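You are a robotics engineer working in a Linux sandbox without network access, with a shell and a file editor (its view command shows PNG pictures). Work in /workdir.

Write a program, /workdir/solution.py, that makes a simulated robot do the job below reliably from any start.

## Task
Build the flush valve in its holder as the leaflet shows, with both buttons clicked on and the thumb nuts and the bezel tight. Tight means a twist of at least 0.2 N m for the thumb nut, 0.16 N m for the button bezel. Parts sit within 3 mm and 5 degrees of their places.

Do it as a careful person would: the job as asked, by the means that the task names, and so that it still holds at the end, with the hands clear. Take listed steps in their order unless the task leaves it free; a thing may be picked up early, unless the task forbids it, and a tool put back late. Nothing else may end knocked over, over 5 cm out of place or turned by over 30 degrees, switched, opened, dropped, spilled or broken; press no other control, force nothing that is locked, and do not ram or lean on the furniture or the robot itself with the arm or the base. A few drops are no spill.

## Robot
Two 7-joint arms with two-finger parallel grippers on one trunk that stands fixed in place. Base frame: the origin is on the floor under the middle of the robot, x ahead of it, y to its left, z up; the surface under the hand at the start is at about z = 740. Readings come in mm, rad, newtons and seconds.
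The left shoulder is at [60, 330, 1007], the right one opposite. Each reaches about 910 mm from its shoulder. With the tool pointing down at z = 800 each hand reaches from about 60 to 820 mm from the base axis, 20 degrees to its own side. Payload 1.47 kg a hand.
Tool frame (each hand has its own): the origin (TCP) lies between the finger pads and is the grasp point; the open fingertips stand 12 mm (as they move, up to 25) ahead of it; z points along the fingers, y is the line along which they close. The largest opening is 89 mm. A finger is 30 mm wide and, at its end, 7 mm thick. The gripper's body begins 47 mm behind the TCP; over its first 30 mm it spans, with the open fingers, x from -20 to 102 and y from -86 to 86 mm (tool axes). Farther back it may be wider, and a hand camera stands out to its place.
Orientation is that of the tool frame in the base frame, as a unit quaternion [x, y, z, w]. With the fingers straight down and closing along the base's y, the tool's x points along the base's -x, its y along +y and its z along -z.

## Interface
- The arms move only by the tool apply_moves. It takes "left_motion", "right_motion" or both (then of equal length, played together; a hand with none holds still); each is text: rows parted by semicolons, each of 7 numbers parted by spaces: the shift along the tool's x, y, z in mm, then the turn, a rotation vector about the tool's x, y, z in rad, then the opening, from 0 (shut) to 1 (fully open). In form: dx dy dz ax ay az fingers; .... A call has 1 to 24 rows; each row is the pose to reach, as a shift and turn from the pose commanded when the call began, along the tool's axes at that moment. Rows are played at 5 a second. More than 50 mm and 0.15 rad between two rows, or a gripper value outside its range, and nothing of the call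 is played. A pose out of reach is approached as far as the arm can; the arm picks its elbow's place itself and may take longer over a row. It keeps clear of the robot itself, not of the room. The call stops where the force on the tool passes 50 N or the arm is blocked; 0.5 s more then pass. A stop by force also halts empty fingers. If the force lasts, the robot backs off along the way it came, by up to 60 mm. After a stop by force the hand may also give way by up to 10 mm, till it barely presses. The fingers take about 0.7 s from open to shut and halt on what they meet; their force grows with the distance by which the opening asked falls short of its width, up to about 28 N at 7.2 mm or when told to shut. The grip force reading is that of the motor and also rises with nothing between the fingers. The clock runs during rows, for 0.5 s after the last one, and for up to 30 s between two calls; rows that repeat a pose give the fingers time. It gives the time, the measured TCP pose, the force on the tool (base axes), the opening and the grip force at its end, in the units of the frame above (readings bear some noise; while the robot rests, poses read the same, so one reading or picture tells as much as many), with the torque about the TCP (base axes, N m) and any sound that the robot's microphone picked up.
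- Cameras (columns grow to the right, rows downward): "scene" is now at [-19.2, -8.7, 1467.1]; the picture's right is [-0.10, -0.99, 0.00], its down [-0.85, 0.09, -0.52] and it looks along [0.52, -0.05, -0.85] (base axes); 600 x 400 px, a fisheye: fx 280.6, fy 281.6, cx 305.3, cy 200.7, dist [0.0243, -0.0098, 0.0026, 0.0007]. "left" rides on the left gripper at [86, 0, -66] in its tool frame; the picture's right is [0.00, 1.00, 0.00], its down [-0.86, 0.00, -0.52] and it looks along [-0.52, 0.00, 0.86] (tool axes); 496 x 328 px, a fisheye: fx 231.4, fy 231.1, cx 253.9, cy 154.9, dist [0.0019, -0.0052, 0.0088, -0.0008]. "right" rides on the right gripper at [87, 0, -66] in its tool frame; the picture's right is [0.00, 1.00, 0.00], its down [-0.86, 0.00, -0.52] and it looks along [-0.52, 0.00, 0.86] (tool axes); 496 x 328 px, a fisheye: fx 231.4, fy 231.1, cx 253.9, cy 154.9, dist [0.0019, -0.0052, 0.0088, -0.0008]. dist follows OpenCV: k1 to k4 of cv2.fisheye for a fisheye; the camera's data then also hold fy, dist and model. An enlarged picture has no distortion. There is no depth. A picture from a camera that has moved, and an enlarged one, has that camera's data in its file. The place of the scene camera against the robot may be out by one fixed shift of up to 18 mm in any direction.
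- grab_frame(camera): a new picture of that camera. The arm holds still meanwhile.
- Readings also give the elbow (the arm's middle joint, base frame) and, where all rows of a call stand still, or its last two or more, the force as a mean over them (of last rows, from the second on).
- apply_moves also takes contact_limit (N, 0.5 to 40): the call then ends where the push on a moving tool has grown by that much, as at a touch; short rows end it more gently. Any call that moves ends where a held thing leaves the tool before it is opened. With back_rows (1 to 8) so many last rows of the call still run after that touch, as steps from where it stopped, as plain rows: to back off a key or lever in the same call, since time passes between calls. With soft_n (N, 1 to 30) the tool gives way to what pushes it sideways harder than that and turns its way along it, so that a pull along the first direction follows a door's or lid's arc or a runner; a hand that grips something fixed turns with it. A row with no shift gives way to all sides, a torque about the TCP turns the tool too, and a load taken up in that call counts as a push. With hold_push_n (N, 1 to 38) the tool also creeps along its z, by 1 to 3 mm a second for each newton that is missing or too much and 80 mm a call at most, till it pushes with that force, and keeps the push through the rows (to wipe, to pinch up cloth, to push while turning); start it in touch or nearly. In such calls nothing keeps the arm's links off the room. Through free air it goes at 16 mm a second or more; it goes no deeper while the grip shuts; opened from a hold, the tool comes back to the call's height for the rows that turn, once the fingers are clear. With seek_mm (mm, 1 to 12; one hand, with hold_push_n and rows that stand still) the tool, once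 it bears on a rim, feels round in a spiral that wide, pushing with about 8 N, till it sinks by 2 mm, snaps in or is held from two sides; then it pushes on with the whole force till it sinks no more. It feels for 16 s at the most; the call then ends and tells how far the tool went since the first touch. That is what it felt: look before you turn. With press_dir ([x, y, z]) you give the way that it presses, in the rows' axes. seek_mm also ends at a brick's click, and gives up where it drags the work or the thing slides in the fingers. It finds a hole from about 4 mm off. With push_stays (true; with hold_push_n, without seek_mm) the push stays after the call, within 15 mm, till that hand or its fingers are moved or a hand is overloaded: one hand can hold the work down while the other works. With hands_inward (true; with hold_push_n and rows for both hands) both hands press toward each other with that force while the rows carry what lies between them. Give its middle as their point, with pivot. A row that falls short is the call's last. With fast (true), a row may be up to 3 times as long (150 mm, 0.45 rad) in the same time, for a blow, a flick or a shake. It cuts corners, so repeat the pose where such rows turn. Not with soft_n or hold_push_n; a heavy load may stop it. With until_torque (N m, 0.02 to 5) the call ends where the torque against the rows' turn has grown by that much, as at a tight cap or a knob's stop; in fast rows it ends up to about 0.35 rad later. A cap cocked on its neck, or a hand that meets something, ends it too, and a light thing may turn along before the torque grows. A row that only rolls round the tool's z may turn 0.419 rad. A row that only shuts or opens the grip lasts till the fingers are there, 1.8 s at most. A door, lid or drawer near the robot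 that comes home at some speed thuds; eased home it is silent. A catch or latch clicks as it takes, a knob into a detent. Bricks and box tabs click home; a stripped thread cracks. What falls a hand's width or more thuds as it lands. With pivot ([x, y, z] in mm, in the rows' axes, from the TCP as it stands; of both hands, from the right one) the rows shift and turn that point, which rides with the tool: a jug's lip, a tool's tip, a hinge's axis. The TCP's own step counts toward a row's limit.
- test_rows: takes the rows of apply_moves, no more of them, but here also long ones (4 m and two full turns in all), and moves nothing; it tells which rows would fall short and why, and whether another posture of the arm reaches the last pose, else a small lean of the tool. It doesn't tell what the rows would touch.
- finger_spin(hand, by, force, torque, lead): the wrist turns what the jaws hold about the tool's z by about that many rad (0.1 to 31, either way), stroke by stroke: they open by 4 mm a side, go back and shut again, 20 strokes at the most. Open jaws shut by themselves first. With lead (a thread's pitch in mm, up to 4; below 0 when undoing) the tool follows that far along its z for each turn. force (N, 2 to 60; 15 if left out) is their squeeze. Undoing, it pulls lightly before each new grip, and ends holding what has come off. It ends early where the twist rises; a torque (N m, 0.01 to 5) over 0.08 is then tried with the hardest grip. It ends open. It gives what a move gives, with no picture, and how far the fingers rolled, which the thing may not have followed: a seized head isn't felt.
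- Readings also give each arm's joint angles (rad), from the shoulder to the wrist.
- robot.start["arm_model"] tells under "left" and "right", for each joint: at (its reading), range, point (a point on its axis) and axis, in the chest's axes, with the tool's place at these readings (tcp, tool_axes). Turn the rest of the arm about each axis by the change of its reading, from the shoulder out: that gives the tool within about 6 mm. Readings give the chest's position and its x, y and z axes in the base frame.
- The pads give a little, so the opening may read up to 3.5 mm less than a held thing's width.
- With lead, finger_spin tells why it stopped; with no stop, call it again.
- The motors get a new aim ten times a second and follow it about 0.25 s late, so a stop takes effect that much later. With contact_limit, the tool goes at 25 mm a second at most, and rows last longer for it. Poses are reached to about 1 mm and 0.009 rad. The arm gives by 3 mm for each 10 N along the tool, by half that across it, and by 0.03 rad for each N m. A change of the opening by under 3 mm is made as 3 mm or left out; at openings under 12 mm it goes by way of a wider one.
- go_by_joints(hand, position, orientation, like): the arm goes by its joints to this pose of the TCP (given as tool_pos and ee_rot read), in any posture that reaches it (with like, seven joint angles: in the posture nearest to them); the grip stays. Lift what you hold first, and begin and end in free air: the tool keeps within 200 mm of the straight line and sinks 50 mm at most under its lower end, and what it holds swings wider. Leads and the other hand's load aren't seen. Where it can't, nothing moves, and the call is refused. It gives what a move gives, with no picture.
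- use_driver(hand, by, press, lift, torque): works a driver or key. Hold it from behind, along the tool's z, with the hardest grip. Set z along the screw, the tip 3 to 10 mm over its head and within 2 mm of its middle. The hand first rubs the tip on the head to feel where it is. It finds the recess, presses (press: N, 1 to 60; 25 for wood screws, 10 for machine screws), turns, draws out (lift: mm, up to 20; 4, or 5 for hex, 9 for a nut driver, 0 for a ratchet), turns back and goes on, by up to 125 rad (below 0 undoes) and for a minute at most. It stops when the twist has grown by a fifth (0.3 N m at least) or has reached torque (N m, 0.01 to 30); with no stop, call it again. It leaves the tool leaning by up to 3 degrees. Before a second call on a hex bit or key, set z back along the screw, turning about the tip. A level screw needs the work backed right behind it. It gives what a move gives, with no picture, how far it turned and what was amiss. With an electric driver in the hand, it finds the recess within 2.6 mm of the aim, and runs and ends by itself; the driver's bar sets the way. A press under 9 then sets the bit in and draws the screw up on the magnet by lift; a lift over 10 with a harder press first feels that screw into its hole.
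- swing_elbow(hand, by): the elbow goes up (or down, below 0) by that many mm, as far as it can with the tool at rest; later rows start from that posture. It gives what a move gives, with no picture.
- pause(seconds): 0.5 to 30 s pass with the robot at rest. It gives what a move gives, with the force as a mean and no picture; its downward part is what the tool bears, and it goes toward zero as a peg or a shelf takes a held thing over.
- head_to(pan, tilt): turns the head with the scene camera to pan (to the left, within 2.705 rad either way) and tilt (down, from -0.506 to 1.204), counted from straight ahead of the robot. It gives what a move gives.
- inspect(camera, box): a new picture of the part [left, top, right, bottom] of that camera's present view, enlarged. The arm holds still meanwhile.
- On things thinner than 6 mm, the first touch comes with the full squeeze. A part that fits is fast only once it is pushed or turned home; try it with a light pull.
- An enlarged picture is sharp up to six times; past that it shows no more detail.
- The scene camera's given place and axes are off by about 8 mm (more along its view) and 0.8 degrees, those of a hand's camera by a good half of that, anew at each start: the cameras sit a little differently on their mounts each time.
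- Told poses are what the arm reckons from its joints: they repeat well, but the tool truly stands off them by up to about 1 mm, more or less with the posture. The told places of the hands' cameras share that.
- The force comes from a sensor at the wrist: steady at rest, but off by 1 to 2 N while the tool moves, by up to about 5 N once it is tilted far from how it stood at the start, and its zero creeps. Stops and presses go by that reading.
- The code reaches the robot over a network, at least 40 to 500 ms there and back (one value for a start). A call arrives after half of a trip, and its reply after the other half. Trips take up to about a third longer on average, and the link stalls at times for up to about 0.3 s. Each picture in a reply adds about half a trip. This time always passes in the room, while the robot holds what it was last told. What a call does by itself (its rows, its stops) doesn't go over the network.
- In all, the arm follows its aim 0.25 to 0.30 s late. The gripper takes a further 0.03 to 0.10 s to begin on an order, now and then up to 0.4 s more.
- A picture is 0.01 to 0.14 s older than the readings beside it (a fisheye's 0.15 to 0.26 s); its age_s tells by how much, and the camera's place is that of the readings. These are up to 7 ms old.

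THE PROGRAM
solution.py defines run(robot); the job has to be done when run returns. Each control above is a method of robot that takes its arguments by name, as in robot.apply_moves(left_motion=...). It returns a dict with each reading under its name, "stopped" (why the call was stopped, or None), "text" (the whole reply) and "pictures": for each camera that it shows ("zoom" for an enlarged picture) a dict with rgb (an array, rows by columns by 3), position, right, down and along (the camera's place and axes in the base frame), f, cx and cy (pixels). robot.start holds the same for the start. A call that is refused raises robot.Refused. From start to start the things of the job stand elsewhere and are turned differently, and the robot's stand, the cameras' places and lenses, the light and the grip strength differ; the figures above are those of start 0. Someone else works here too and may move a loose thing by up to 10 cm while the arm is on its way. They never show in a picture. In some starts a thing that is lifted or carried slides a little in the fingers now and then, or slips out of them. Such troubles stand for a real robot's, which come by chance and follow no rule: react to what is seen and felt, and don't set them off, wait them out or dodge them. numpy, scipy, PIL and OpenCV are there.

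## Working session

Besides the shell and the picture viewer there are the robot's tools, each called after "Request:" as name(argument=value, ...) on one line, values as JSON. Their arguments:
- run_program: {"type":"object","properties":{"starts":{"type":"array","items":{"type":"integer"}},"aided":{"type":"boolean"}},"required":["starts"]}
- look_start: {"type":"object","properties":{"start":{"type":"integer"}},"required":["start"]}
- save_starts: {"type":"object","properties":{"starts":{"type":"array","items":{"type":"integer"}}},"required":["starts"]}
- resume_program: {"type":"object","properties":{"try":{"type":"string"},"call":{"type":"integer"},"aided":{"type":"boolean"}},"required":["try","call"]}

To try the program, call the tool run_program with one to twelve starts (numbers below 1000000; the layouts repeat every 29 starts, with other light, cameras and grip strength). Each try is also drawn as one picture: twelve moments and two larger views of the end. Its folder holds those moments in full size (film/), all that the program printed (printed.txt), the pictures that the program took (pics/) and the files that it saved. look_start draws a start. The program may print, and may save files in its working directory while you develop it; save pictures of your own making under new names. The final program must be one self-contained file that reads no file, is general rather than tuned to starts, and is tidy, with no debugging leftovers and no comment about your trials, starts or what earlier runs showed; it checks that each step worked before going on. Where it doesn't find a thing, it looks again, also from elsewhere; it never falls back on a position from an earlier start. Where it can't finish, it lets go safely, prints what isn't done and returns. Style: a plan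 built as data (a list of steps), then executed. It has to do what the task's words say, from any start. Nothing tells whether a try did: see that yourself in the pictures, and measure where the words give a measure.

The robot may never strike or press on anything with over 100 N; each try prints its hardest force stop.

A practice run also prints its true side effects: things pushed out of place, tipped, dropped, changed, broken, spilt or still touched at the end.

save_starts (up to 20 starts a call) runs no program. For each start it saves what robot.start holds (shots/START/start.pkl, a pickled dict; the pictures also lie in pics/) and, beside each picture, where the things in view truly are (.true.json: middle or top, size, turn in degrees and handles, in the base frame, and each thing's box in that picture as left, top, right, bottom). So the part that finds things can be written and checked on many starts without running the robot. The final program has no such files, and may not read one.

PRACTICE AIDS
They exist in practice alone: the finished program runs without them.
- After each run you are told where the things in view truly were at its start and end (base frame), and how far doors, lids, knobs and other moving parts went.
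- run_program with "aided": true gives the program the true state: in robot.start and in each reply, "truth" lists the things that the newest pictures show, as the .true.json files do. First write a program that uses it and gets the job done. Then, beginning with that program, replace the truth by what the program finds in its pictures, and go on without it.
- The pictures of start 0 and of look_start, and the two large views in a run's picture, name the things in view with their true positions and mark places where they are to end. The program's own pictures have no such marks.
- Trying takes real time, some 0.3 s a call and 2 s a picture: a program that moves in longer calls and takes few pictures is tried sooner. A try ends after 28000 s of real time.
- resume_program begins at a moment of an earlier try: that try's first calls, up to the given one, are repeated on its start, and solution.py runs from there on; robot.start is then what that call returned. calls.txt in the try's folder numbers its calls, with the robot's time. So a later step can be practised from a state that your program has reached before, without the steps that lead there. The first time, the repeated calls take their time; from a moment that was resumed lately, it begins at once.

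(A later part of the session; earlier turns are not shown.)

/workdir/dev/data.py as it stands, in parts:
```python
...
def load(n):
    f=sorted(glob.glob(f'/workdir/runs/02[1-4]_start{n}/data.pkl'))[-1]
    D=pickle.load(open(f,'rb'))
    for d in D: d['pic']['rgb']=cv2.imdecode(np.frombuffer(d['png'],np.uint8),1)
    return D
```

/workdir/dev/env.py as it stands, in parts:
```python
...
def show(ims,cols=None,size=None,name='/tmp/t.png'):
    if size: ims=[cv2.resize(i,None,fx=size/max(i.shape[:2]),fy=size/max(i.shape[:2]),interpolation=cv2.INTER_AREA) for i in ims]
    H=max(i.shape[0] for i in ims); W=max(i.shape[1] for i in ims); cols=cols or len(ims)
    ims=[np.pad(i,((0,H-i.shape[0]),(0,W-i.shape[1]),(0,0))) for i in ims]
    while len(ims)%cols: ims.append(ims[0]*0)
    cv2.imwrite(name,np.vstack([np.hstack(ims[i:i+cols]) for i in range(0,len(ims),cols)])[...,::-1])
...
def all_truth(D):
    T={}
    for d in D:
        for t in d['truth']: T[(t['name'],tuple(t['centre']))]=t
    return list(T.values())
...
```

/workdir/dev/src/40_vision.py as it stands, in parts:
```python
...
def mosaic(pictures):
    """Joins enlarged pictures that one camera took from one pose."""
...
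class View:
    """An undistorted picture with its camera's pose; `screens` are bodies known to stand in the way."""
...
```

```bash
cd /workdir; cat dev/src/30_shapes.py dev/src/35_gripper.py
```

```text
# ---------------------------------------------------------------- the things

def ring_spots(radius, z, x=0.0):
    return rim(disc(radius, x), z, most=12)[0]


def ring(name, colour, outer, bore, height):
    return Shape(name, [Prism(disc(outer), 0, height)], [rim(disc(bore), height)], colour,
                 ring_spots((outer + bore) / 2, height))


def button(name, flat, dots):
    """The origin is the socket, x points away from the flat side."""
    half = np.degrees(np.arccos((12 - flat) / 21))
    outline = arc(21, -12, 0, -half, half, 25)
    marks = [rim(outline, 19.5), rim(disc(4.6), 0)] + [rim(disc(2.6, *dot), 24) for dot in dots]
    inside = 0.6 * outline + 0.4 * outline.mean(0)
    return Shape(name, [Prism(outline, 0, 24)], marks, 'chrome', rim(inside, 24, most=12)[0], period=360)


VALVE_Y, COLUMN_Y, ROD_Y = 5.0, 67.0, 12.0
ENDS = (1, -1)

BLOCK = Shape('holder',
              [Prism(slab(56, 105, 5), 0, 27.7)]
              + [Prism(disc(5, x, y), 28, 37) for end in ENDS
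                 for x, y in ((39.8, 55 * end), (-39.8, 55 * end), (0, 88.8 * end))],
              [rim(disc(3.5, 44 * side, 93 * end), 28.6) for side in ENDS for end in ENDS])
BASE = Shape('valve base',
             [Prism(slab(34, 83, 14), 28, 35.6), Prism(disc(25.5, 0, VALVE_Y), 36, 41.5),
              Prism(disc(5.1, 0, VALVE_Y), 42, 87)]
             + [Prism(disc(radius, 0, COLUMN_Y * end), low, high) for end in ENDS
                for radius, low, high in ((4.9, 36, 136), (3.9, 136, 160.3))],
             [rim(disc(22.1, 0, VALVE_Y), 41)])
HOLDER = Shape('holder', BLOCK.prisms + BASE.prisms, BLOCK.marks + BASE.marks, 'wood',
               rim(slab(49, 99, 12), 28, most=20)[0], period=360)
RACK = Shape('rod rack', [Prism(slab(16, 45, 4), 0, 18)], [], 'wood', rim(slab(11, 39, 4), 18, most=12)[0], period=180)

SEAL = Shape('valve seal', [Prism(disc(28.5), 0, 4), Prism(disc(10), 4, 16)], [rim(disc(5.9), 16)],
             'red', ring_spots(21, 4))
TUBE = Shape('overflow tube', [Prism(disc(26), 0, 6), Prism(disc(14), 6, 98)], [rim(disc(10.7), 98)],
             'white', np.vstack([ring_spots(20, 6), [[0, 0, z] for z in (30, 45, 60, 75)]]))
LARGE_FLOAT = ring('large float', 'blue', 27, 14.9, 26)
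SMALL_FLOAT = ring('small float', 'green', 23, 14.9, 22)
COLLAR = ring('float collar', 'yellow', 19, 14.9, 15)
NUT = ring('thumb nut', 'blue', 12.8, 4.6, 15)
SPACER = Shape('column spacer', [Prism(disc(13), 0, 4), Prism(disc(9), 4, 96), Prism(disc(13), 96, 100)],
               [rim(disc(6), 100)], 'black', np.array([[0.0, 0.0, z] for z in range(4, 100, 10)]))
BRIDGE = Shape('valve bridge', [Prism(slab(25, 82, 16), 0, 9), Prism(disc(24, 0, VALVE_Y), 9, 31)],
               [rim(disc(radius, 0, y), z) for end in ENDS
                for radius, y, z in ((5.2, COLUMN_Y * end, 9), (4.8, VALVE_Y + ROD_Y * end, 31))],
               'white', rim(slab(17, 76, 12), 9, most=16)[0], period=360)
ROD = Shape('push rod', [Prism(disc(4), 0, 38)], [], 'orange', np.array([[0.0, 0.0, z] for z in range(18, 39, 4)]))
LARGE_BUTTON = button('large flush button', 14, [(1, 4.3), (1, -4.3)])
SMALL_BUTTON = button('small flush button', 8, [(0.5, 0)])
BEZEL = Shape('button bezel', [Prism(disc(28), 0, 12), Prism(disc(28.5), 12, 33)], [rim(disc(22.3), 33)],
              'chrome', ring_spots(25.3, 33))


def tip_of(opening):
    """How far the fingertips stand ahead of the tool's origin."""
    return np.sqrt(55 ** 2 - (opening / 2 - 8.9) ** 2) - 30


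@lru_cache(maxsize=None)
def fingers(opening):
    """Both fingers with their links, in the tool's frame."""
    tip, pad = tip_of(opening), opening / 2
    elbow_y, elbow_z = 53.4 + 0.35 * opening, tip - 71 - 0.12 * opening
    prisms = []
    for side in ENDS:
        prisms += [Prism(box(-15, 15, side * pad, side * (pad + 7)), tip - 10, tip),
                   Prism(box(-15, 15, side * pad, side * (pad + 14)), tip - 40, tip - 10),
                   Prism(box(-14, 14, side * (pad + 2), side * (pad + 22)), tip - 55, tip - 38)]
        for share in (0.33, 0.67, 1.0):
            y, z = pad + 17 + share * (elbow_y - pad - 17), tip - 38 + share * (elbow_z + 46 - tip)
            prisms.append(Prism(box(-9, 9, side * (y - 20), side * y), z - 22, z))
    return Shape('fingers', prisms)


HAND_BODY = [Prism(box(-20, 20, -50, 50), -75, -47), Prism(box(-28, 28, -50, 50), -110, -75),
             Prism(box(-37, 37, -52, 52), -185, -110), Prism(disc(48)[::4], -290, -185),
             Prism(box(-55, -28, -15, 15), -123, -87), Prism(box(74, 108, -13, 13), -101, -66),
             Prism(box(55, 80, -6, 6), -115, -84), Prism(box(28, 55, -6, 6), -135, -102)]
```

```bash
cd /workdir; cat dev/src/40_vision.py
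```

```text
# ---------------------------------------------------------------- seeing

# Ranges of redness, blueness and lightness (logarithmic), each measured against the table top.
COLOURS = {
    'table': ((-0.08, 0.08), (-0.1, 0.1), (-1.0, 0.6)),
    'red': ((0.7, 2.0), (-0.9, -0.15), (-1.5, 0.5)),
    'orange': ((0.62, 1.5), (-2.5, -0.7), (-1.5, 0.7)),
    'wood': ((0.3, 0.85), (-1.0, -0.25), (-0.8, 0.8)),
    'yellow': ((0.15, 0.6), (-2.5, -0.42), (-0.8, 0.9)),
    'green': ((-0.6, -0.09), (-0.8, -0.08), (-0.8, 0.6)),
    'blue': ((-0.8, 0.05), (0.3, 1.5), (-1.0, 0.7)),
    'white': ((0.08, 0.34), (-0.18, 0.25), (-0.1, 2.0)),
    'black': ((0.0, 0.4), (-0.2, 0.3), (-3.0, -0.2)),
    'chrome': ((0.07, 0.6), (-0.4, 0.9), (-1.3, 2.0)),
}
ON_TABLE = (6, 6, 0, 0, 0, 12)
REACHES = (4, 2.5, 1.5, 1.0, 0.7)


def camera_pose(picture):
    pose = shift(*picture['position'])
    pose[:3, :3] = Rotation.from_matrix(np.c_[picture['right'], picture['down'], picture['along']]).as_matrix()
    return pose


def mosaic(pictures):
    """Joins enlarged pictures that one camera took from one pose."""
    focal = max(picture['f'] for picture in pictures)
    spans = np.array([[(np.array(corner) - (picture['cx'], picture['cy'])) / picture['f'] * focal
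                       for corner in ((0, 0), picture['rgb'].shape[1::-1])] for picture in pictures])
    first = spans[:, 0].min(0)
    size = tuple(int(n) for n in spans[:, 1].max(0) - first)
    total, weight = np.zeros((*size[::-1], 3), np.float32), np.full(size[::-1], 1e-6, np.float32)
    for picture, span in zip(pictures, spans):
        warp = np.c_[np.eye(2) * focal / picture['f'], span[0] - first]
        inner = np.pad(np.ones(np.array(picture['rgb'].shape[:2]) - 4, np.uint8), 2)
        share = cv2.warpAffine(cv2.distanceTransform(inner, cv2.DIST_L1, 3), warp, size)
        total += cv2.warpAffine(picture['rgb'], warp, size, flags=cv2.INTER_CUBIC) * share[..., None]
        weight += share
    return dict(pictures[0], rgb=np.uint8(total / weight[..., None] + 0.5), f=focal, cx=-first[0], cy=-first[1])


class View:
    """An undistorted picture with its camera's pose; `screens` are bodies known to stand in the way."""

    def __init__(self, picture, error=np.eye(4), screens=()):
        self.rgb, self.focal = picture['rgb'], picture['f']
        self.centre = np.array([picture['cx'], picture['cy']])
        self.size = np.array(self.rgb.shape[1::-1])
        self.told = camera_pose(picture)
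        self.camera = self.told @ error
        self.screens = list(screens)
        self.image = cv2.GaussianBlur(np.float32(self.rgb), (0, 0), 0.8)

    @property
    def eye(self):
        return self.camera[:3, 3]

    def project(self, points):
        seen = (points - self.eye) @ self.camera[:3, :3]
        return self.centre + self.focal * seen[..., :2] / np.maximum(seen[..., 2:], 1.0)

    def scale(self, point):
        """Pixels to a millimetre at a point."""
        return self.focal / max((point - self.eye) @ self.camera[:3, 2], 1.0)

    def inside(self, pixels, border=3):
        return ((pixels >= border) & (pixels <= self.size - 1 - border)).all(-1)

    def sample(self, layer, pixels):
        column, row = np.moveaxis(np.clip(np.rint(pixels), 0, self.size - 1).astype(int), -1, 0)
        return layer[row, column]

    def across(self, points, directions):
        """The pixels of points on edges, and the unit normals of those edges in the picture."""
        pixels = self.project(points)
        return pixels, unit(self.project(points + 0.05 * directions) - pixels)[..., ::-1] * [1, -1]

    @cached_property
    def tints(self):
        light = np.log(self.image + 4)
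        red, green, blue = np.moveaxis(light, -1, 0)
        tints = np.dstack([red - green, blue - (red + green) / 2, light.mean(-1)])
        some = tints[::3, ::3].reshape(-1, 3)
        some = some[(some[:, 0] < -0.04) & (some[:, 1] < 0.05) & (some[:, 2] > 3.3)]
        return tints - (np.median(some, 0) if len(some) > 100 else np.array([-0.14, -0.17, 4.7]))

    def coloured(self, colour):
        low, high = np.transpose(COLOURS[colour])
        return cv2.inRange(self.tints, low, high) > 0

    def silhouettes(self, bodies):
        mask = np.zeros(self.size[::-1], np.uint8)
        for body in bodies:
            for prism in body.shape.prisms:
                pixels = np.clip(self.project(carry(body.pose, prism.corners)), -1e4, 1e4)
                cv2.fillConvexPoly(mask, cv2.convexHull(np.int32(np.rint(pixels))), 1)
        return cv2.dilate(mask, np.ones((3, 3))) > 0

    @cached_property
    def grain(self):
        """The usual colour step between neighbouring pixels where there is no edge."""
        return max(float(np.median(norm(self.image[::4, 1:] - self.image[::4, :-1], axis=-1))), 0.6)

    @lru_cache(maxsize=4)
    def flow(self, blur):
        """The direction of nearby edges, as cosine and sine of twice their normal's angle."""
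        dx, dy = (cv2.Sobel(self.image, -1, *order) / 8 for order in ((1, 0), (0, 1)))
        xx, yy, xy = (cv2.GaussianBlur((a * b).sum(-1), (0, 0), blur) for a, b in ((dx, dx), (dy, dy), (dx, dy)))
        return np.dstack([xx - yy, 2 * xy]) / (xx + yy + (2.5 * self.grain) ** 2)[..., None]

    def match(self, body, others, reach):
        """Looks for the body's edges within `reach` of where they should show.

        Gives the edge points, the way in which each is seen to lie off, by how much, and how clearly.
        """
        points, directions = body.edges(self.eye, [*self.screens, *others])
        pixels, normals = self.across(points, directions)
        keep = self.inside(pixels)
        points, pixels, normals = points[keep], pixels[keep], normals[keep]
        if not len(points):
            return points, points, np.zeros(0), np.zeros(0)
        span = max(reach * self.scale(body.ball[0]), 1.5)
        offsets = np.arange(-np.ceil(span) - 1, np.ceil(span) + 1.1, 0.5)
        line = pixels[:, None] + offsets[:, None] * normals[:, None]
        along = (normals[:, ::-1] * [1, -1])[:, None]
        profile = sum(cv2.remap(self.image, np.float32(line + k * along), None, cv2.INTER_CUBIC,
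                                borderMode=cv2.BORDER_REPLICATE) for k in (-1.5, 0, 1.5)) / 3
        steps, offsets = norm(profile[:, 2:] - profile[:, :-2], axis=-1), offsets[1:-1]
        peaks = np.zeros(steps.shape, bool)
        peaks[:, 1:-1] = (steps[:, 1:-1] >= steps[:, :-2]) & (steps[:, 1:-1] > steps[:, 2:])
        best = np.argmax(peaks * steps * np.exp(-(offsets / span) ** 2), 1).clip(1, len(offsets) - 2)
        each = np.arange(len(best))
        before, at, after = (steps[each, best + k] for k in (-1, 0, 1))
        found = offsets[best] + 0.25 * np.clip((before - after) / np.minimum(before - 2 * at + after, -1e-6), -2, 2)
        clear = peaks[each, best] * np.clip(at / self.grain / 3 - 0.6, 0, 1)
        seen = (points - self.eye) @ self.camera[:3, :3]
        ways = np.c_[normals, -(normals * seen[:, :2]).sum(1) / seen[:, 2]] @ self.camera[:3, :3].T
        return points, ways, found * seen[:, 2] / self.focal, clear

    def support(self, body, others=()):
        """The share of the body's visible edges that the picture bears out."""
        points, _, misses, clear = self.match(body, others, 0.8)
        close = np.abs(misses) < max(0.6, 1.0 / self.scale(body.ball[0]))
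        return float((clear * close).sum() / max(len(points), 12))


def levers(points, ways, frame):
    """How far each point moves along its way for a small twist about a frame."""
    axes = frame[:3, :3]
    return np.c_[ways @ axes, np.radians(np.cross(points - frame[:3, 3], ways) @ axes)]


def trust(misses, clear, reach):
    """Weights that discount stray edges, and allow for neighbouring points erring together."""
    weights = clear / (1 + (3 * misses / reach) ** 2)
    return weights / 0.12 ** 2 * min(1.0, 25 / max(len(misses), 1))


def improve(guess, slack, terms):
    """One Gauss-Newton step; `slack` tells how far each unknown may stray from zero."""
    normal = np.diag(1 / np.maximum(slack, 1e-4) ** 2)
    pull = -normal @ guess
    for jacobian, misses, weights in terms:
        normal = normal + jacobian.T @ (jacobian * weights[:, None])
        pull = pull + jacobian.T @ (misses * weights)
    return guess + np.linalg.solve(normal, pull)


def fit(view, body, slack=ON_TABLE, others=(), frame=None, reaches=REACHES):
    """Moves a body, by a twist about the frame, until its edges lie on those of the picture."""
    frame = shift(*body.origin) if frame is None else frame
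    guess, fitted = np.zeros(6), body
    for reach in reaches:
        points, ways, misses, clear = view.match(fitted, others, reach)
        jacobian, stepped = levers(points, ways, frame), guess
        for _ in range(3):
            left = misses - jacobian @ (stepped - guess)
            stepped = improve(stepped, np.array(slack, float), [(jacobian, left, trust(left, clear, reach))])
        guess = stepped
        fitted = body.moved(frame @ twist(guess) @ inv(frame) @ body.pose)
    return fitted


def calibrate(views, holder, holder_slack, camera_slack):
    """Finds how a camera truly sits on its mount from its views of the holder; corrects the views."""
    slack = np.r_[camera_slack, holder_slack, np.tile([0.3, 0.3, 0.3, 0.05, 0.05, 0.05], len(views))]
    guess, fitted = np.zeros(len(slack)), holder
    for view in views:
        view.camera = view.told
    # Each view is first fitted alone, since the told camera may be off by more than the edges' spacing.
    cameras = []
    for view in views:
        rough = find(view, HOLDER, grid(holder.origin, 45, 45, 3), yaws=[0], like=holder.pose, least=0.0)
        if not rough:
            raise Trouble('the holder does not show where it should')
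        alone = fit(view, rough[0], (9, 9, 9, 2, 2, 2), reaches=(6, 5, 4, 3, 2, 1.5, 1))
        cameras.append(holder.pose @ inv(alone.pose) @ view.told)
    matches = []
    for view, camera in zip(views, cameras):
        view.camera = camera
        matches.append(view.match(holder, (), 0.8))
        if view.support(holder) < 0.4:
            raise Trouble('the holder does not look as it should')
    for _ in range(6):
        fitted, terms = holder.pose @ twist(guess[6:12]), []
        for k, (view, camera, (points, ways, misses, clear)) in enumerate(zip(views, cameras, matches)):
            own = slice(12 + 6 * k, 18 + 6 * k)
            view.camera = view.told @ twist(guess[:6]) @ twist(guess[own])
            expected = carry(camera @ inv(view.camera) @ fitted @ inv(holder.pose), points)
            jacobian = np.zeros((len(points), len(guess)))
            jacobian[:, :6] = jacobian[:, own] = -levers(points, ways, camera)
            jacobian[:, 6:12] = levers(points, ways, holder.pose)
            terms.append((jacobian, misses - ((expected - points) * ways).sum(1), trust(misses, clear, 0.8)))
        guess = improve(guess, slack, terms)
    return twist(guess[:6]), holder.moved(holder.pose @ twist(guess[6:12]))


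def find(view, shape, places, others=(), count=1, like=np.eye(4), yaws=None, least=0.45):
    """Looks for up to `count` things of one shape at the places, resting as the pose `like` does."""
    taken = view.silhouettes([*view.screens, *others])
    layer = np.where(taken, np.nan, view.coloured(shape.colour)).astype(np.float32)
    rest = np.eye(4)
    rest[:3, :3] = like[:3, :3]
    rest[2, 3] = -carry(rest, shape.corners)[:, 2].min()
    places = places[view.inside(view.project(places), -40)]
    if yaws is None:
        yaws = np.arange(0, shape.period, min(15, 300 / np.ptp(shape.corners[:, 1]) * 2)) if shape.period else [0]
    tried = []
    for yaw in yaws:
        lying = turn(z=yaw) @ rest
        share = colour_share(view, layer, places[:, None] + carry(lying, shape.spots))
        likely, share = places[share > 0.65], share[share > 0.65]
        cells = np.unique(likely[:, :2] // 60, axis=0, return_inverse=True)[1].ravel()
        for cell in range(cells.max(initial=-1) + 1):
            group = likely[cells == cell]
            scores = edge_scores(view, Body(shape, shift(*group.mean(0)) @ lying), group - group.mean(0), taken)
            scores *= share[cells == cell]
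            tried.append((scores.max(), Body(shape, shift(*group[scores.argmax()]) @ lying)))
    tried.sort(key=lambda pair: -pair[0])
    rated, seeds = [], []
    for score, body in tried:
        if score > 0.2 and len(seeds) < 2 * count + 4 and not any(alike(body, seed) for seed in seeds):
            seeds.append(body)
            body = fit(view, body, others=others)
            share = colour_share(view, layer, carry(body.pose, shape.spots)[None])[0]
            rated.append((view.support(body, others) * share, body))
    found = []
    for rating, body in sorted(rated, key=lambda pair: -pair[0]):
        if rating > least and len(found) < count and not any(overlap(body, other) for other in [*found, *others]):
            body.rating = rating
            found.append(body)
    return found


def colour_share(view, layer, spots):
    """For each row of spots, the share that has the right colour; zero where too few of them show."""
    pixels = view.project(spots)
    values = np.where(view.inside(pixels), view.sample(layer, pixels), np.nan)
    shown = np.isfinite(values).sum(1)
    return np.nansum(values, 1) / np.maximum(shown, 1) * (shown >= 0.5 * spots.shape[1])


def edge_scores(view, body, offsets, taken):
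    """How well the picture's edges run along the body's own when it is moved by each offset."""
    points, directions = body.edges(view.eye)
    every = len(points) // 70 + 1
    pixels, normals = view.across(points[::every] + offsets[:, None], directions[::every])
    flow = view.sample(view.flow(round(float(np.clip(1.2 * view.scale(body.origin), 1, 6)))), pixels)
    agree = flow[..., 0] * (normals[..., 0] ** 2 - normals[..., 1] ** 2) + flow[..., 1] * 2 * normals.prod(-1)
    shown = view.inside(pixels) & ~view.sample(taken, pixels)
    return (agree * shown).sum(1) / np.maximum(shown.sum(1), 0.7 * shown.shape[1])


def alike(a, b):
    return apart(a.pose, b.pose) < 9 and (a.pose[:3, :3] * b.pose[:3, :3]).sum() > 2.8


def overlap(a, b):
    if {a.shape, b.shape} == {ROD, RACK}:
        return False
    return min(a.clearance(b.ball[0][None]), b.clearance(a.ball[0][None]),
               a.clearance(b.corners) + 4, b.clearance(a.corners) + 4) < 0
```

```bash
cd /workdir; cat dev/env.py dev/data.py dev/tune.py; cat /tmp/t1.py /tmp/t2.py
```

```text
import glob,sys,time
sys.path.insert(0,'/workdir/dev')
for _f in sorted(glob.glob('/workdir/dev/src/*.py')): exec(compile(open(_f).read(),_f,'exec'))
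np.set_printoptions(precision=2,suppress=True,linewidth=170)
def draw(view,bodies,scale=1.0,others=(),col=(255,0,255),im=None):
    if im is None: im=cv2.resize(view.rgb,None,fx=scale,fy=scale,interpolation=cv2.INTER_CUBIC)
    for b in bodies:
        P,_=b.edges(view.eye,[*view.screens,*[o for o in others if o is not b]])
        for u,v in (view.project(P)+.5)*scale-.5:
            u,v=int(round(u)),int(round(v))
            if 0<=u<im.shape[1]-1 and 0<=v<im.shape[0]-1: im[v:v+1+(scale>1.5),u:u+1+(scale>1.5)]=col
    return im
def show(ims,cols=None,size=None,name='/tmp/t.png'):
    if size: ims=[cv2.resize(i,None,fx=size/max(i.shape[:2]),fy=size/max(i.shape[:2]),interpolation=cv2.INTER_AREA) for i in ims]
    H=max(i.shape[0] for i in ims); W=max(i.shape[1] for i in ims); cols=cols or len(ims)
    ims=[np.pad(i,((0,H-i.shape[0]),(0,W-i.shape[1]),(0,0))) for i in ims]
    while len(ims)%cols: ims.append(ims[0]*0)
    cv2.imwrite(name,np.vstack([np.hstack(ims[i:i+cols]) for i in range(0,len(ims),cols)])[...,::-1])
def quat_pose(p,R):
    T=shift(*p); T[:3,:3]=R; return T
def yaw_of(T): return np.degrees(np.arctan2(T[1,0],T[0,0]))
STARTS=(1,2,3,5,7,9,10,12,13,16,17,18)
def all_truth(D):
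    T={}
    for d in D:
        for t in d['truth']: T[(t['name'],tuple(t['centre']))]=t
    return list(T.values())
def holder_xy(T): return np.mean([t['centre'][:2] for t in T if 'rod' in t['name']],0)+[30,285]
import pickle,glob,cv2,numpy as np
def load(n):
    f=sorted(glob.glob(f'/workdir/runs/02[1-4]_start{n}/data.pkl'))[-1]
    D=pickle.load(open(f,'rb'))
    for d in D: d['pic']['rgb']=cv2.imdecode(np.frombuffer(d['png'],np.uint8),1)
    return D
exec(open('/workdir/dev/env.py').read())
from data import load
import pickle,collections
cal=pickle.load(open('/tmp/cal.pkl','rb'))
SH={s.name:s for s in (SEAL,TUBE,LARGE_FLOAT,SMALL_FLOAT,COLLAR,NUT,SPACER,BRIDGE,ROD,LARGE_BUTTON,SMALL_BUTTON,BEZEL)}
def true_body(t):
    s=SH[t['name']]; x,y,_=t['centre']; z=t['foot_top_z'][0]
    if s is BRIDGE: return Body(s,shift(x,y,z)@turn(z=t['yaw']+90))
    if s is LARGE_BUTTON: return Body(s,shift(x,y,z)@turn(z=t['yaw'])@shift(2.5,0,0))
    if s is SMALL_BUTTON and t['tilt']>45: return Body(s,shift(x,y,TABLE+9)@turn(z=t['yaw']+180)@turn(y=90)@shift(0,0,-12))
    if s is SMALL_BUTTON: return Body(s,shift(x,y,z)@turn(z=t['yaw']+180)@shift(-.5,0,0))
    return Body(s,shift(x,y,z))
def groups(body,eye):
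    own=carry(inv(body.pose),eye); L=[('mark%d'%i,m) for i,m in enumerate(body.shape.marks)]
    for i,p in enumerate(body.shape.prisms):
        e=p.edges(own); L+=[('p%d low'%i,e[0]),('p%d top'%i,e[1])]+[('p%d side'%i,x) for x in e[2:]]
    return L
def analyse(pairs,label):
    G=collections.defaultdict(list)
    for v,b,others in pairs:
        P,W,m,c=v.match(b,others,1.3); own=carry(inv(b.pose),P); Wo=W@b.pose[:3,:3]; eye=carry(inv(b.pose),v.eye)
        for name,(pts,dirs) in groups(b,v.eye):
            d=norm(own[:,None]-pts[None],axis=-1); i=np.where(d.min(1)<1e-4)[0]; j=d.argmin(1)[i]
            if 'side' in name:
                pr=b.shape.prisms[int(name[1:name.index(' ')])]; out=unit(np.c_[pts[j,:2]-pr.polygon.mean(0),np.zeros(len(j))])
            else: out=np.c_[dirs[j,1],-dirs[j,0],np.zeros(len(j))]
            near=(out*(eye-own[i])).sum(1)>0
            for k,o,nr in zip(i,out,near): G[name].append((Wo[k]@o,Wo[k,2],m[k],c[k],nr))
    print(label)
    for name,g in G.items():
        g=np.array(g); s=''
        for tag,sel in(('far',g[:,4]==0),('near',g[:,4]==1)):
            h=g[sel&(g[:,3]>0.5)]
            if len(h)>8: r=h[:,2]*np.sign(h[:,0]); s+=' %s %+.2f(sd %.2f cl %.2f)'%(tag,np.median(r),1.48*np.median(abs(r-np.median(r))),g[sel,3].mean())
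        h=g[g[:,3]>0.5]
        if len(h)>12:
            w=np.ones(len(h))
            for _ in range(8):
                x=np.linalg.solve(h[:,:2].T@(h[:,:2]*w[:,None])+np.diag([.01,.3]),h[:,:2].T@(h[:,2]*w)); w=1/(1+((h[:,2]-h[:,:2]@x)/.2)**2)
            print('   %-9s n%5d dr %+.2f dz %+.2f'%(name,len(g),*x),s)
def hover_views():
    for n in STARTS:
        D=load(n); T=all_truth(D)
        for d in D:
            if d['cam']=='scene' or (n,d['cam']) in((2,'right'),(13,'right'),(5,'left')): continue
            yield n,d,T,View(d['pic'],cal[n,d['cam']][0],[Body(fingers(round(d['w'])),quat_pose(*d['pose']))]),Body(HOLDER,cal[n,d['cam']][1])
if __name__=='__main__':
    S=collections.defaultdict(list); E=collections.defaultdict(list)
    for n,d,T,v,H in hover_views():
        if d['tag']=='holder': S['holder'].append((v,fit(v,H,(2,2,2,.3,.3,.3)),[])); continue
        B=[true_body(t) for t in T if t['name'] in SH]; R=Body(RACK,shift(*(holder_xy(T)-[30,285]),TABLE))
        for b in B+[R]:
            if (b.shape.name==d['tag'] or b is R and d['tag']=='push rod') and v.inside(v.project(b.corners),10).all() and norm(v.project(b.origin)-248)<140:
                o=[x for x in B+[H,R] if x is not b]; f=fit(v,b,others=o); S[b.shape.name].append((v,f,o))
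                e=f.origin-b.origin; u=unit(b.origin[:2]-v.eye[:2]); E[b.shape.name].append([e[:2]@u,np.cross([*u,0],e)[2],untwist(inv(b.pose)@f.pose)[3:]@b.pose[2,:3],v.support(f,o)])
    for k in (sys.argv[1:] or S):
        e=np.array(E.get(k,[[0]*4])); analyse(S[k],'%s n=%d err(radial,tang,yaw,sup) mean %s sd %s minsup %.2f'%(k,len(S[k]),e.mean(0),e.std(0),e[:,3].min()))
exec(open('/workdir/dev/env.py').read())
from data import load
for n in STARTS:
    D=load(n); T=all_truth(D); C=holder_xy(T); t0=time.time()
    v=View(mosaic([d['pic'] for d in D if d['tag']=='tile']))
    H=find(v,HOLDER,grid((580,0),330,400,5),least=0.2)
    print(n,v.size,round(v.focal),'grain %.2f'%v.grain,[(h.origin[:2]-C,round(yaw_of(h.pose),1),round(h.rating,2)) for h in H],'%.1fs'%(time.time()-t0))
    if n==1: show([draw(v,H)],size=1400)
exec(open('/workdir/dev/env.py').read())
from data import load
import pickle
out={}; ims=[]
for n in STARTS:
    D=load(n); T=all_truth(D); C=holder_xy(T)
    for hand in('left','right'):
        t0=time.time()
        V=[View(d['pic'],screens=[Body(fingers(round(d['w'])),quat_pose(*d['pose']))]) for d in D if d['tag']=='holder' and d['cam']==hand]
        try: E,H=calibrate(V,Body(HOLDER,shift(C[0]+8,C[1]-9,TABLE)),(30,30,0.5,0.05,0.05,3),(5,5,5,.6,.6,.6))
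        except Trouble as e: print(n,hand,e); continue
        out[n,hand]=(E,H.pose)
        print(n,hand,'E',untwist(E),'H',untwist(H.pose)-[*C,TABLE,0,0,0],'sup',np.array([v.support(H) for v in V]),'flip',np.array([v.support(H.moved(H.pose@turn(z=180))) for v in V]),'%.1fs'%(time.time()-t0))
        if n==1 and hand=='left': ims=[draw(v,[H]+v.screens[:0],1.4) for v in V[:2]]; ims[0]=draw(V[0],V[0].screens,1.4,im=ims[0],col=(255,255,0))
pickle.dump(out,open('/tmp/cal.pkl','wb')); show(ims)
```

```bash
cd /workdir; cat dev/lib0.py dev/lib1.py; cat dev/layouts.py; ls runs; ls shots; ls /tmp/*.pkl
```

```text
import numpy as np, time, cv2
from scipy.spatial.transform import Rotation as Rot
np.set_printoptions(precision=2, suppress=True, linewidth=160)
DOWN=np.diag([-1.,1,-1])
def rz(a): return Rot.from_rotvec([0,0,np.radians(a)]).as_matrix()
def ry(a): return Rot.from_rotvec([0,np.radians(a),0]).as_matrix()
def rx(a): return Rot.from_rotvec([np.radians(a),0,0]).as_matrix()
def project(cam,P):
    P=np.atleast_2d(P)-cam['position']
    x,y,z=P@cam['right'],P@cam['down'],P@cam['along']
    if cam.get('model')=='fisheye':
        r=np.hypot(x,y)+1e-9; t=np.arctan2(r,z); k=cam['dist']
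        td=t*(1+k[0]*t**2+k[1]*t**4+k[2]*t**6+k[3]*t**8)
        return np.stack([cam['cx']+cam['f']*td*x/r,cam['cy']+cam['fy']*td*y/r],-1)
    return np.stack([cam['cx']+cam['f']*x/z,cam['cy']+cam['f']*y/z],-1)
class B:
    def __init__(s,robot):
        s.r=robot; s.last=robot.start; s.cams={k:v for k,v in robot.start.get('pictures',{}).items()}
        s.grip={h:min(1,s.last[h+'_grip_width']/88.7) for h in('left','right')}
        s.truth=robot.start.get('truth')
    def call(s,name,**k):
        r=getattr(s.r,name)(**k)
        if 'left_tool_pos' in r: s.last=r
        if r.get('truth'): s.truth=r['truth']
        return r
    def pose(s,h): return np.array(s.last[h+'_tool_pos'],float),Rot.from_quat(s.last[h+'_ee_rot']).as_matrix()
    def go(s,h,p,R,**k):
        return s.call('go_by_joints',hand=h,position=list(map(float,p)),orientation=list(map(float,Rot.from_matrix(R).as_quat())),**k)
    def rows(s,h,p,R,g,step=40,astep=0.12,n=None):
        p0,R0=s.pose(h)
        d=R0.T@(np.array(p,float)-p0); w=Rot.from_matrix(R0.T@R).as_rotvec()
        n=n or max(1,int(np.ceil(max(np.linalg.norm(d)/step,np.linalg.norm(w)/astep))))
        return [np.r_[d*i/n,w*i/n,g] for i in range(1,n+1)]
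    def play(s,h,rows,**k):
        s.grip[h]=rows[-1][6]
        return s.call('apply_moves',**{h+'_motion':'; '.join(' '.join('%.4f'%v for v in r) for r in rows)},**k)
    def move(s,h,p,R=None,g=None,step=40,astep=0.12,**k):
        if R is None: R=s.pose(h)[1]
        if g is None: g=s.grip[h]
        while True:
            rows=s.rows(h,p,R,g,step,astep)
            r=s.play(h,rows[:24],**k)
            if len(rows)<=24 or r['stopped']: return r
    def fingers(s,h,g): return s.play(h,[np.r_[0,0,0,0,0,0,g]])
    def show(s,h,tag=''):
        r=s.last; p,R=s.pose(h)
        extra=[l for l in r['text'].split('\n') if not l.startswith(('time_s','left_','right_','chest','head pan','left joints','right joints'))]
        print(tag,'t',r['time_s'],p,'rv',Rot.from_matrix(R@DOWN.T).as_rotvec(degrees=True),'F',r[h+'_contact_force'],'T',r[h+'_ft_torque'],'w',r[h+'_grip_width'],'gf',r[h+'_grasp_force'],(r['stopped'] or '')[:100 if "twist" in (r["stopped"] or "") else 18],[e for e in extra if not e.startswith('stopped')])
    def handcam(s,h):
        p,R=s.pose(h); c=dict(s.mount[h]); 
        c['position']=p+R@c['position']
        for k in('right','down','along'): c[k]=R@c[k]
        return c
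    def learn(s):
        s.mount={}
        for h in('left','right'):
            c=s.call('grab_frame',camera=h)['pictures'][h] if h not in s.cams else s.cams[h]
            p,R=s.pose(h); c={k:v for k,v in c.items() if k!='rgb'}
            c['position']=R.T@(c['position']-p)
            for k in('right','down','along'): c[k]=R.T@c[k]
            s.mount[h]=c
    def zoom(s,h,P,rad):
        c=s.handcam(h); u,v=project(c,P)[0]; d=np.linalg.norm(np.array(P)-c['position']); w=c['f']*rad/d
        return s.call('inspect',camera=h,box=[float(max(0,u-w)),float(max(0,v-w)),float(min(496,u+w)),float(min(328,v+w))])['pictures']['zoom']
    def aim(s,h,P,dist,R):
        c=s.mount[h]
        return np.array(P)-R@(c['position']+dist*c['along'])
def save(name,img): cv2.imwrite(name,img[...,::-1])
def tip(w): return np.sqrt(55**2-(w/2-8.9)**2)-30
def ori(yaw,tilt=0): return rz(yaw)@DOWN@ry(tilt)
class H:
    def __init__(s,b,h):
        s.b,s.h=b,h; s.sg=1 if h=='left' else -1
        R=b.pose(h)[1]; y=np.degrees(np.arctan2(-R[0,1],R[1,1])); 
        s.yaw=(y*s.sg+40)%360*s.sg-40*s.sg; s.tilt=np.degrees(np.arctan2(R[2,0],-R[2,2]))
    @property
    def p(s): return s.b.pose(s.h)[0]
    @property
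    def w(s): return s.b.last[s.h+'_grip_width']
    def show(s,t=''): s.b.show(s.h,t)
    def to(s,p,yaw=None,tilt=None,w=None,step=45,**k):
        b=s.b; yaw=s.yaw if yaw is None else yaw; tilt=s.tilt if tilt is None else tilt
        g=b.grip[s.h] if w is None else w/88.7
        p0=s.p; p=np.array(p,float); R=b.pose(s.h)[1]
        s.yaw+=(np.degrees(np.arctan2(-R[0,1],R[1,1]))-s.yaw+180)%360-180; s.tilt=np.degrees(np.arctan2(R[2,0],-R[2,2]))
        n=max(1,int(np.ceil(max(np.linalg.norm(p-p0)/step,np.radians(np.hypot(yaw-s.yaw,tilt-s.tilt))/0.125))))
        W=[(p0+(p-p0)*i/n,ori(s.yaw+(yaw-s.yaw)*i/n,s.tilt+(tilt-s.tilt)*i/n)) for i in range(1,n+1)]
        s.yaw,s.tilt=yaw,tilt
        for i in range(0,n,22):
            q,R=b.pose(s.h)
            r=b.play(s.h,[np.r_[R.T@(a-q),Rot.from_matrix(R.T@A).as_rotvec(),g] for a,A in W[i:i+22]],**k)
            if r['stopped']: break
        return r
    def fine(s,p,**k):
        p=np.array(p,float); s.to(p+[0,0,4.5],**k); e=[]
        for dz in (3,1.5,0,1.5,0,1.5,0):
            s.to(p+[0,0,dz]); d=np.linalg.norm((s.p-p)[:2]); e.append(round(float(d),2))
            if d<0.35 and dz==0: break
    def up(s,z,**k): return s.to([*s.p[:2],z],**k)
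    def push(s,d,lim,step=5,**k):
        R=s.b.pose(s.h)[1]; n=min(24,int(np.ceil(abs(d)/step)))
        return s.b.play(s.h,[np.r_[R.T@[0,0,-d*i/n],0,0,0,s.b.grip[s.h]] for i in range(1,n+1)],contact_limit=lim,**k)
    def jaws(s,w): return s.b.fingers(s.h,w/88.7)
    def pick(s,xy,ztip,w,yaw,safe=1010,tilt=0,name=None,gap=16):
        for k in range(3):
            s.up(safe); s.to([*xy,safe],yaw,tilt,w=min(88.7,w+gap))
            z=ztip+tip(w); s.up(z+60); s.fine(np.array([*xy,z+25])); s.push(25,6); s.jaws(max(0,w-8)); s.show('grip '+str(name)); z=s.p[2]
            if s.w>w-4: break
            s.jaws(w+gap); s.up(safe); s.b.call('grab_frame',camera=s.h)
            xy=min([t['centre'][:2] for t in s.b.truth if name in t['name'] and t['foot_top_z'][0]<750],key=lambda c:np.hypot(c[0]-xy[0],c[1]-xy[1])); print('MOVED',xy)
        s.up(safe); return z
    def press(s,F,n=10,**k):
        s.b.play(s.h,[np.r_[0,0,0,0,0,0,s.b.grip[s.h]]]*n,hold_push_n=F,**k)
    def snap(s,name,P=None,rad=60):
        s.b.call('pause',seconds=0.5); p,R=s.b.pose(s.h)
        pic=s.b.zoom(s.h,p+R@[0,0,35] if P is None else P,rad); save(name+'.png',pic['rgb'])
def scene(b,name,P,rad=90):
    if not hasattr(b,'sc'): b.sc=b.call('grab_frame',camera='scene')['pictures']['scene']
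    u,v=project(b.sc,P)[0]; w=b.sc['f']*rad/np.linalg.norm(np.array(P)-b.sc['position'])
    save(name+'.png',b.call('inspect',camera='scene',box=[u-w,v-w,u+w,v+w])['pictures']['zoom']['rgb'])
def truth(b,*names): print('   TRUTH',[(t['name'],t['centre'],t['yaw'],t['tilt'],t['foot_top_z']) for t in b.truth if any(n in t['name'] for n in names)])
import json,glob,numpy as np,cv2
def things(n):
    T={}
    for f in sorted(glob.glob(f'shots/{n}/pics/*.true.json')):
        for t in json.load(open(f))['things']:
            T[(t['name'],tuple(t['centre']))]=t
    return list(T.values())
if __name__=='__main__':
    ims=[]
    col={'seal':(0,0,255),'tube':(255,255,255),'large float':(255,100,0),'small float':(0,255,0),'collar':(0,255,255),'spacer':(0,0,0),'rod':(0,128,255),'bridge':(255,255,255),'nut':(255,0,0),'button':(200,0,200),'base':(100,100,100),'leaflet':(255,255,0)}
    for n in range(20):
        im=np.full((190,330,3),90,np.uint8); T=things(n)
        P=lambda x,y:(int(165-y/4.2),int(190-(x-260)/4.2))
        for t in T:
            c=[v for k,v in col.items() if k in t['name']]; c=c[0] if c else (180,180,180)
            a=np.radians(t['yaw']); R=np.array([[np.cos(a),-np.sin(a)],[np.sin(a),np.cos(a)]])
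            sx,sy=t['size'][:2]
            if abs(sx-sy)<1: cv2.circle(im,P(*t['centre'][:2]),int(sx/8.4),c,-1)
            else: cv2.fillPoly(im,[np.array([P(*(t['centre'][:2]+R@[i*sx/2,j*sy/2])) for i,j in((1,1),(1,-1),(-1,-1),(-1,1))])],c)
        for s in(1,-1): cv2.circle(im,P(60,330*s),int(715/4.2),(140,140,140),1)
        cv2.putText(im,str(n),(3,12),0,0.45,(0,255,255),1); im[0]=0; im[:,0]=0; ims.append(im)
        print(n,len(T),[(t['name'][6:],t['centre'][:2],t['yaw'],t['size']) for t in T if 'leaflet' in t['name']],[t['centre'][:2] for t in T if 'base' in t['name']])
    cv2.imwrite('/tmp/t.png',np.vstack([np.hstack(ims[i:i+4]) for i in range(0,20,4)]))
002_start1
003_start0
004_start0
005_start0
006_start0
007_start0
008_start0
009_start0
010_start0
011_start0
012_start0
013_start0
014_start0
015_start0
016_start0
017_start0
018_start0
019_start0
020_start0
021_start17
021_start18
021_start9
022_start1
022_start10
022_start12
022_start13
022_start16
022_start2
022_start3
022_start5
022_start7
023_start5
0
1
10
11
12
13
14
15
16
17
18
19
2
3
4
5
6
7
8
9
/tmp/cal.pkl
```

View /workdir/start0/pics/000_scene.png

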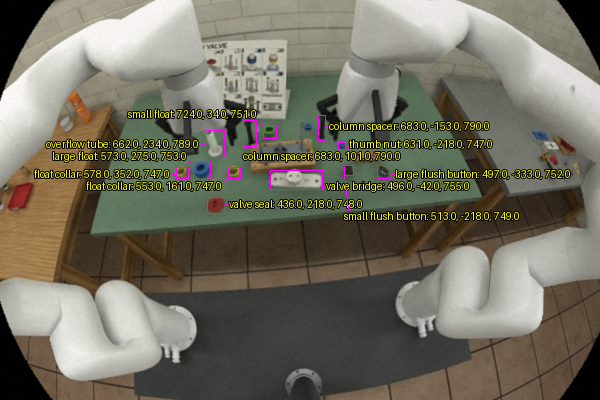

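```bash
cd /workdir; python dev/layouts.py | cut -c1-200; cp /tmp/t.png /tmp/lay.png; cat > /tmp/t3.py <<'E'
exec(open('/workdir/dev/env.py').read())
from data import load
D=load(3); v=View(mosaic([d['pic'] for d in D if d['tag']=='tile'])); print(v.size,v.focal)
show([v.rgb],size=1400)
for t in all_truth(D): print(t)
E
python /tmp/t3.py | cut -c1-260
```

```text
0 16 [] []
1 16 [] []
2 16 [] []
3 16 [] []
4 16 [] []
5 16 [] []
6 16 [] []
7 15 [] [[645.0, 45.0]]
8 16 [] []
9 15 [] [[695.0, 145.0]]
10 16 [] []
11 16 [] []
12 16 [] []
13 16 [] []
14 16 [] []
15 16 [] [[545.0, 45.0]]
16 16 [] []
17 16 [] []
18 16 [] []
19 16 [] [[595.0, -55.0]]
[2051 1311] 1088.7
{'name': 'valve seal', 'centre': [428.0, 431.0, 748.0], 'size': [57.0, 57.0, 16.0], 'yaw': 40.0, 'tilt': 0, 'foot_top_z': [740.0, 756.0], 'handles': [[428.0, 431.0, 750.0]]}
{'name': 'overflow tube', 'centre': [660.0, 176.0, 789.0], 'size': [52.0, 52.0, 98.0], 'yaw': 142.0, 'tilt': 0, 'foot_top_z': [740.0, 838.0]}
{'name': 'large float', 'centre': [561.0, 539.0, 753.0], 'size': [54.0, 54.0, 26.0], 'yaw': 163.0, 'tilt': 0, 'foot_top_z': [740.0, 766.0]}
{'name': 'float collar', 'centre': [423.0, 113.0, 747.0], 'size': [38.0, 38.0, 15.0], 'yaw': 140.0, 'tilt': 0, 'foot_top_z': [740.0, 755.0]}
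{'name': 'small float', 'centre': [602.0, 428.0, 751.0], 'size': [46.0, 46.0, 22.0], 'yaw': 108.0, 'tilt': 0, 'foot_top_z': [740.0, 762.0]}
{'name': 'float collar', 'centre': [627.0, 265.0, 747.0], 'size': [38.0, 38.0, 15.0], 'yaw': -5.0, 'tilt': 0, 'foot_top_z': [740.0, 755.0]}
{'name': 'column spacer', 'centre': [795.0, -112.0, 790.0], 'size': [26.0, 26.0, 100.0], 'yaw': -12.0, 'tilt': 0, 'foot_top_z': [740.0, 840.0]}
{'name': 'push rod', 'centre': [515.0, -116.0, 763.0], 'size': [8.0, 8.0, 38.0], 'yaw': -90.0, 'tilt': 0, 'foot_top_z': [744.0, 782.0]}
{'name': 'column spacer', 'centre': [690.0, 64.0, 790.0], 'size': [26.0, 26.0, 100.0], 'yaw': 80.0, 'tilt': 0, 'foot_top_z': [740.0, 840.0]}
{'name': 'push rod', 'centre': [515.0, -164.0, 763.0], 'size': [8.0, 8.0, 38.0], 'yaw': -90.0, 'tilt': 0, 'foot_top_z': [744.0, 782.0]}
{'name': 'valve bridge', 'centre': [430.0, 258.0, 755.0], 'size': [164.0, 50.0, 31.0], 'yaw': -90.0, 'tilt': 0, 'foot_top_z': [740.0, 771.0]}
{'name': 'thumb nut', 'centre': [735.0, -255.0, 747.0], 'size': [26.0, 26.0, 15.0], 'yaw': 47.0, 'tilt': 0, 'foot_top_z': [740.0, 755.0]}
{'name': 'thumb nut', 'centre': [365.0, 204.0, 747.0], 'size': [26.0, 26.0, 15.0], 'yaw': -45.0, 'tilt': 0, 'foot_top_z': [740.0, 755.0]}
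{'name': 'small flush button', 'centre': [396.0, -81.0, 749.0], 'size': [17.0, 41.0, 24.0], 'yaw': 152.0, 'tilt': 90, 'foot_top_z': [740.0, 757.0]}
{'name': 'large flush button', 'centre': [587.0, -2.0, 752.0], 'size': [23.0, 42.0, 24.0], 'yaw': 21.0, 'tilt': 0, 'foot_top_z': [740.0, 764.0]}
{'name': 'button bezel', 'centre': [509.0, -245.0, 756.0], 'size': [57.0, 57.0, 33.0], 'yaw': -175.0, 'tilt': 0, 'foot_top_z': [740.0, 773.0]}
```

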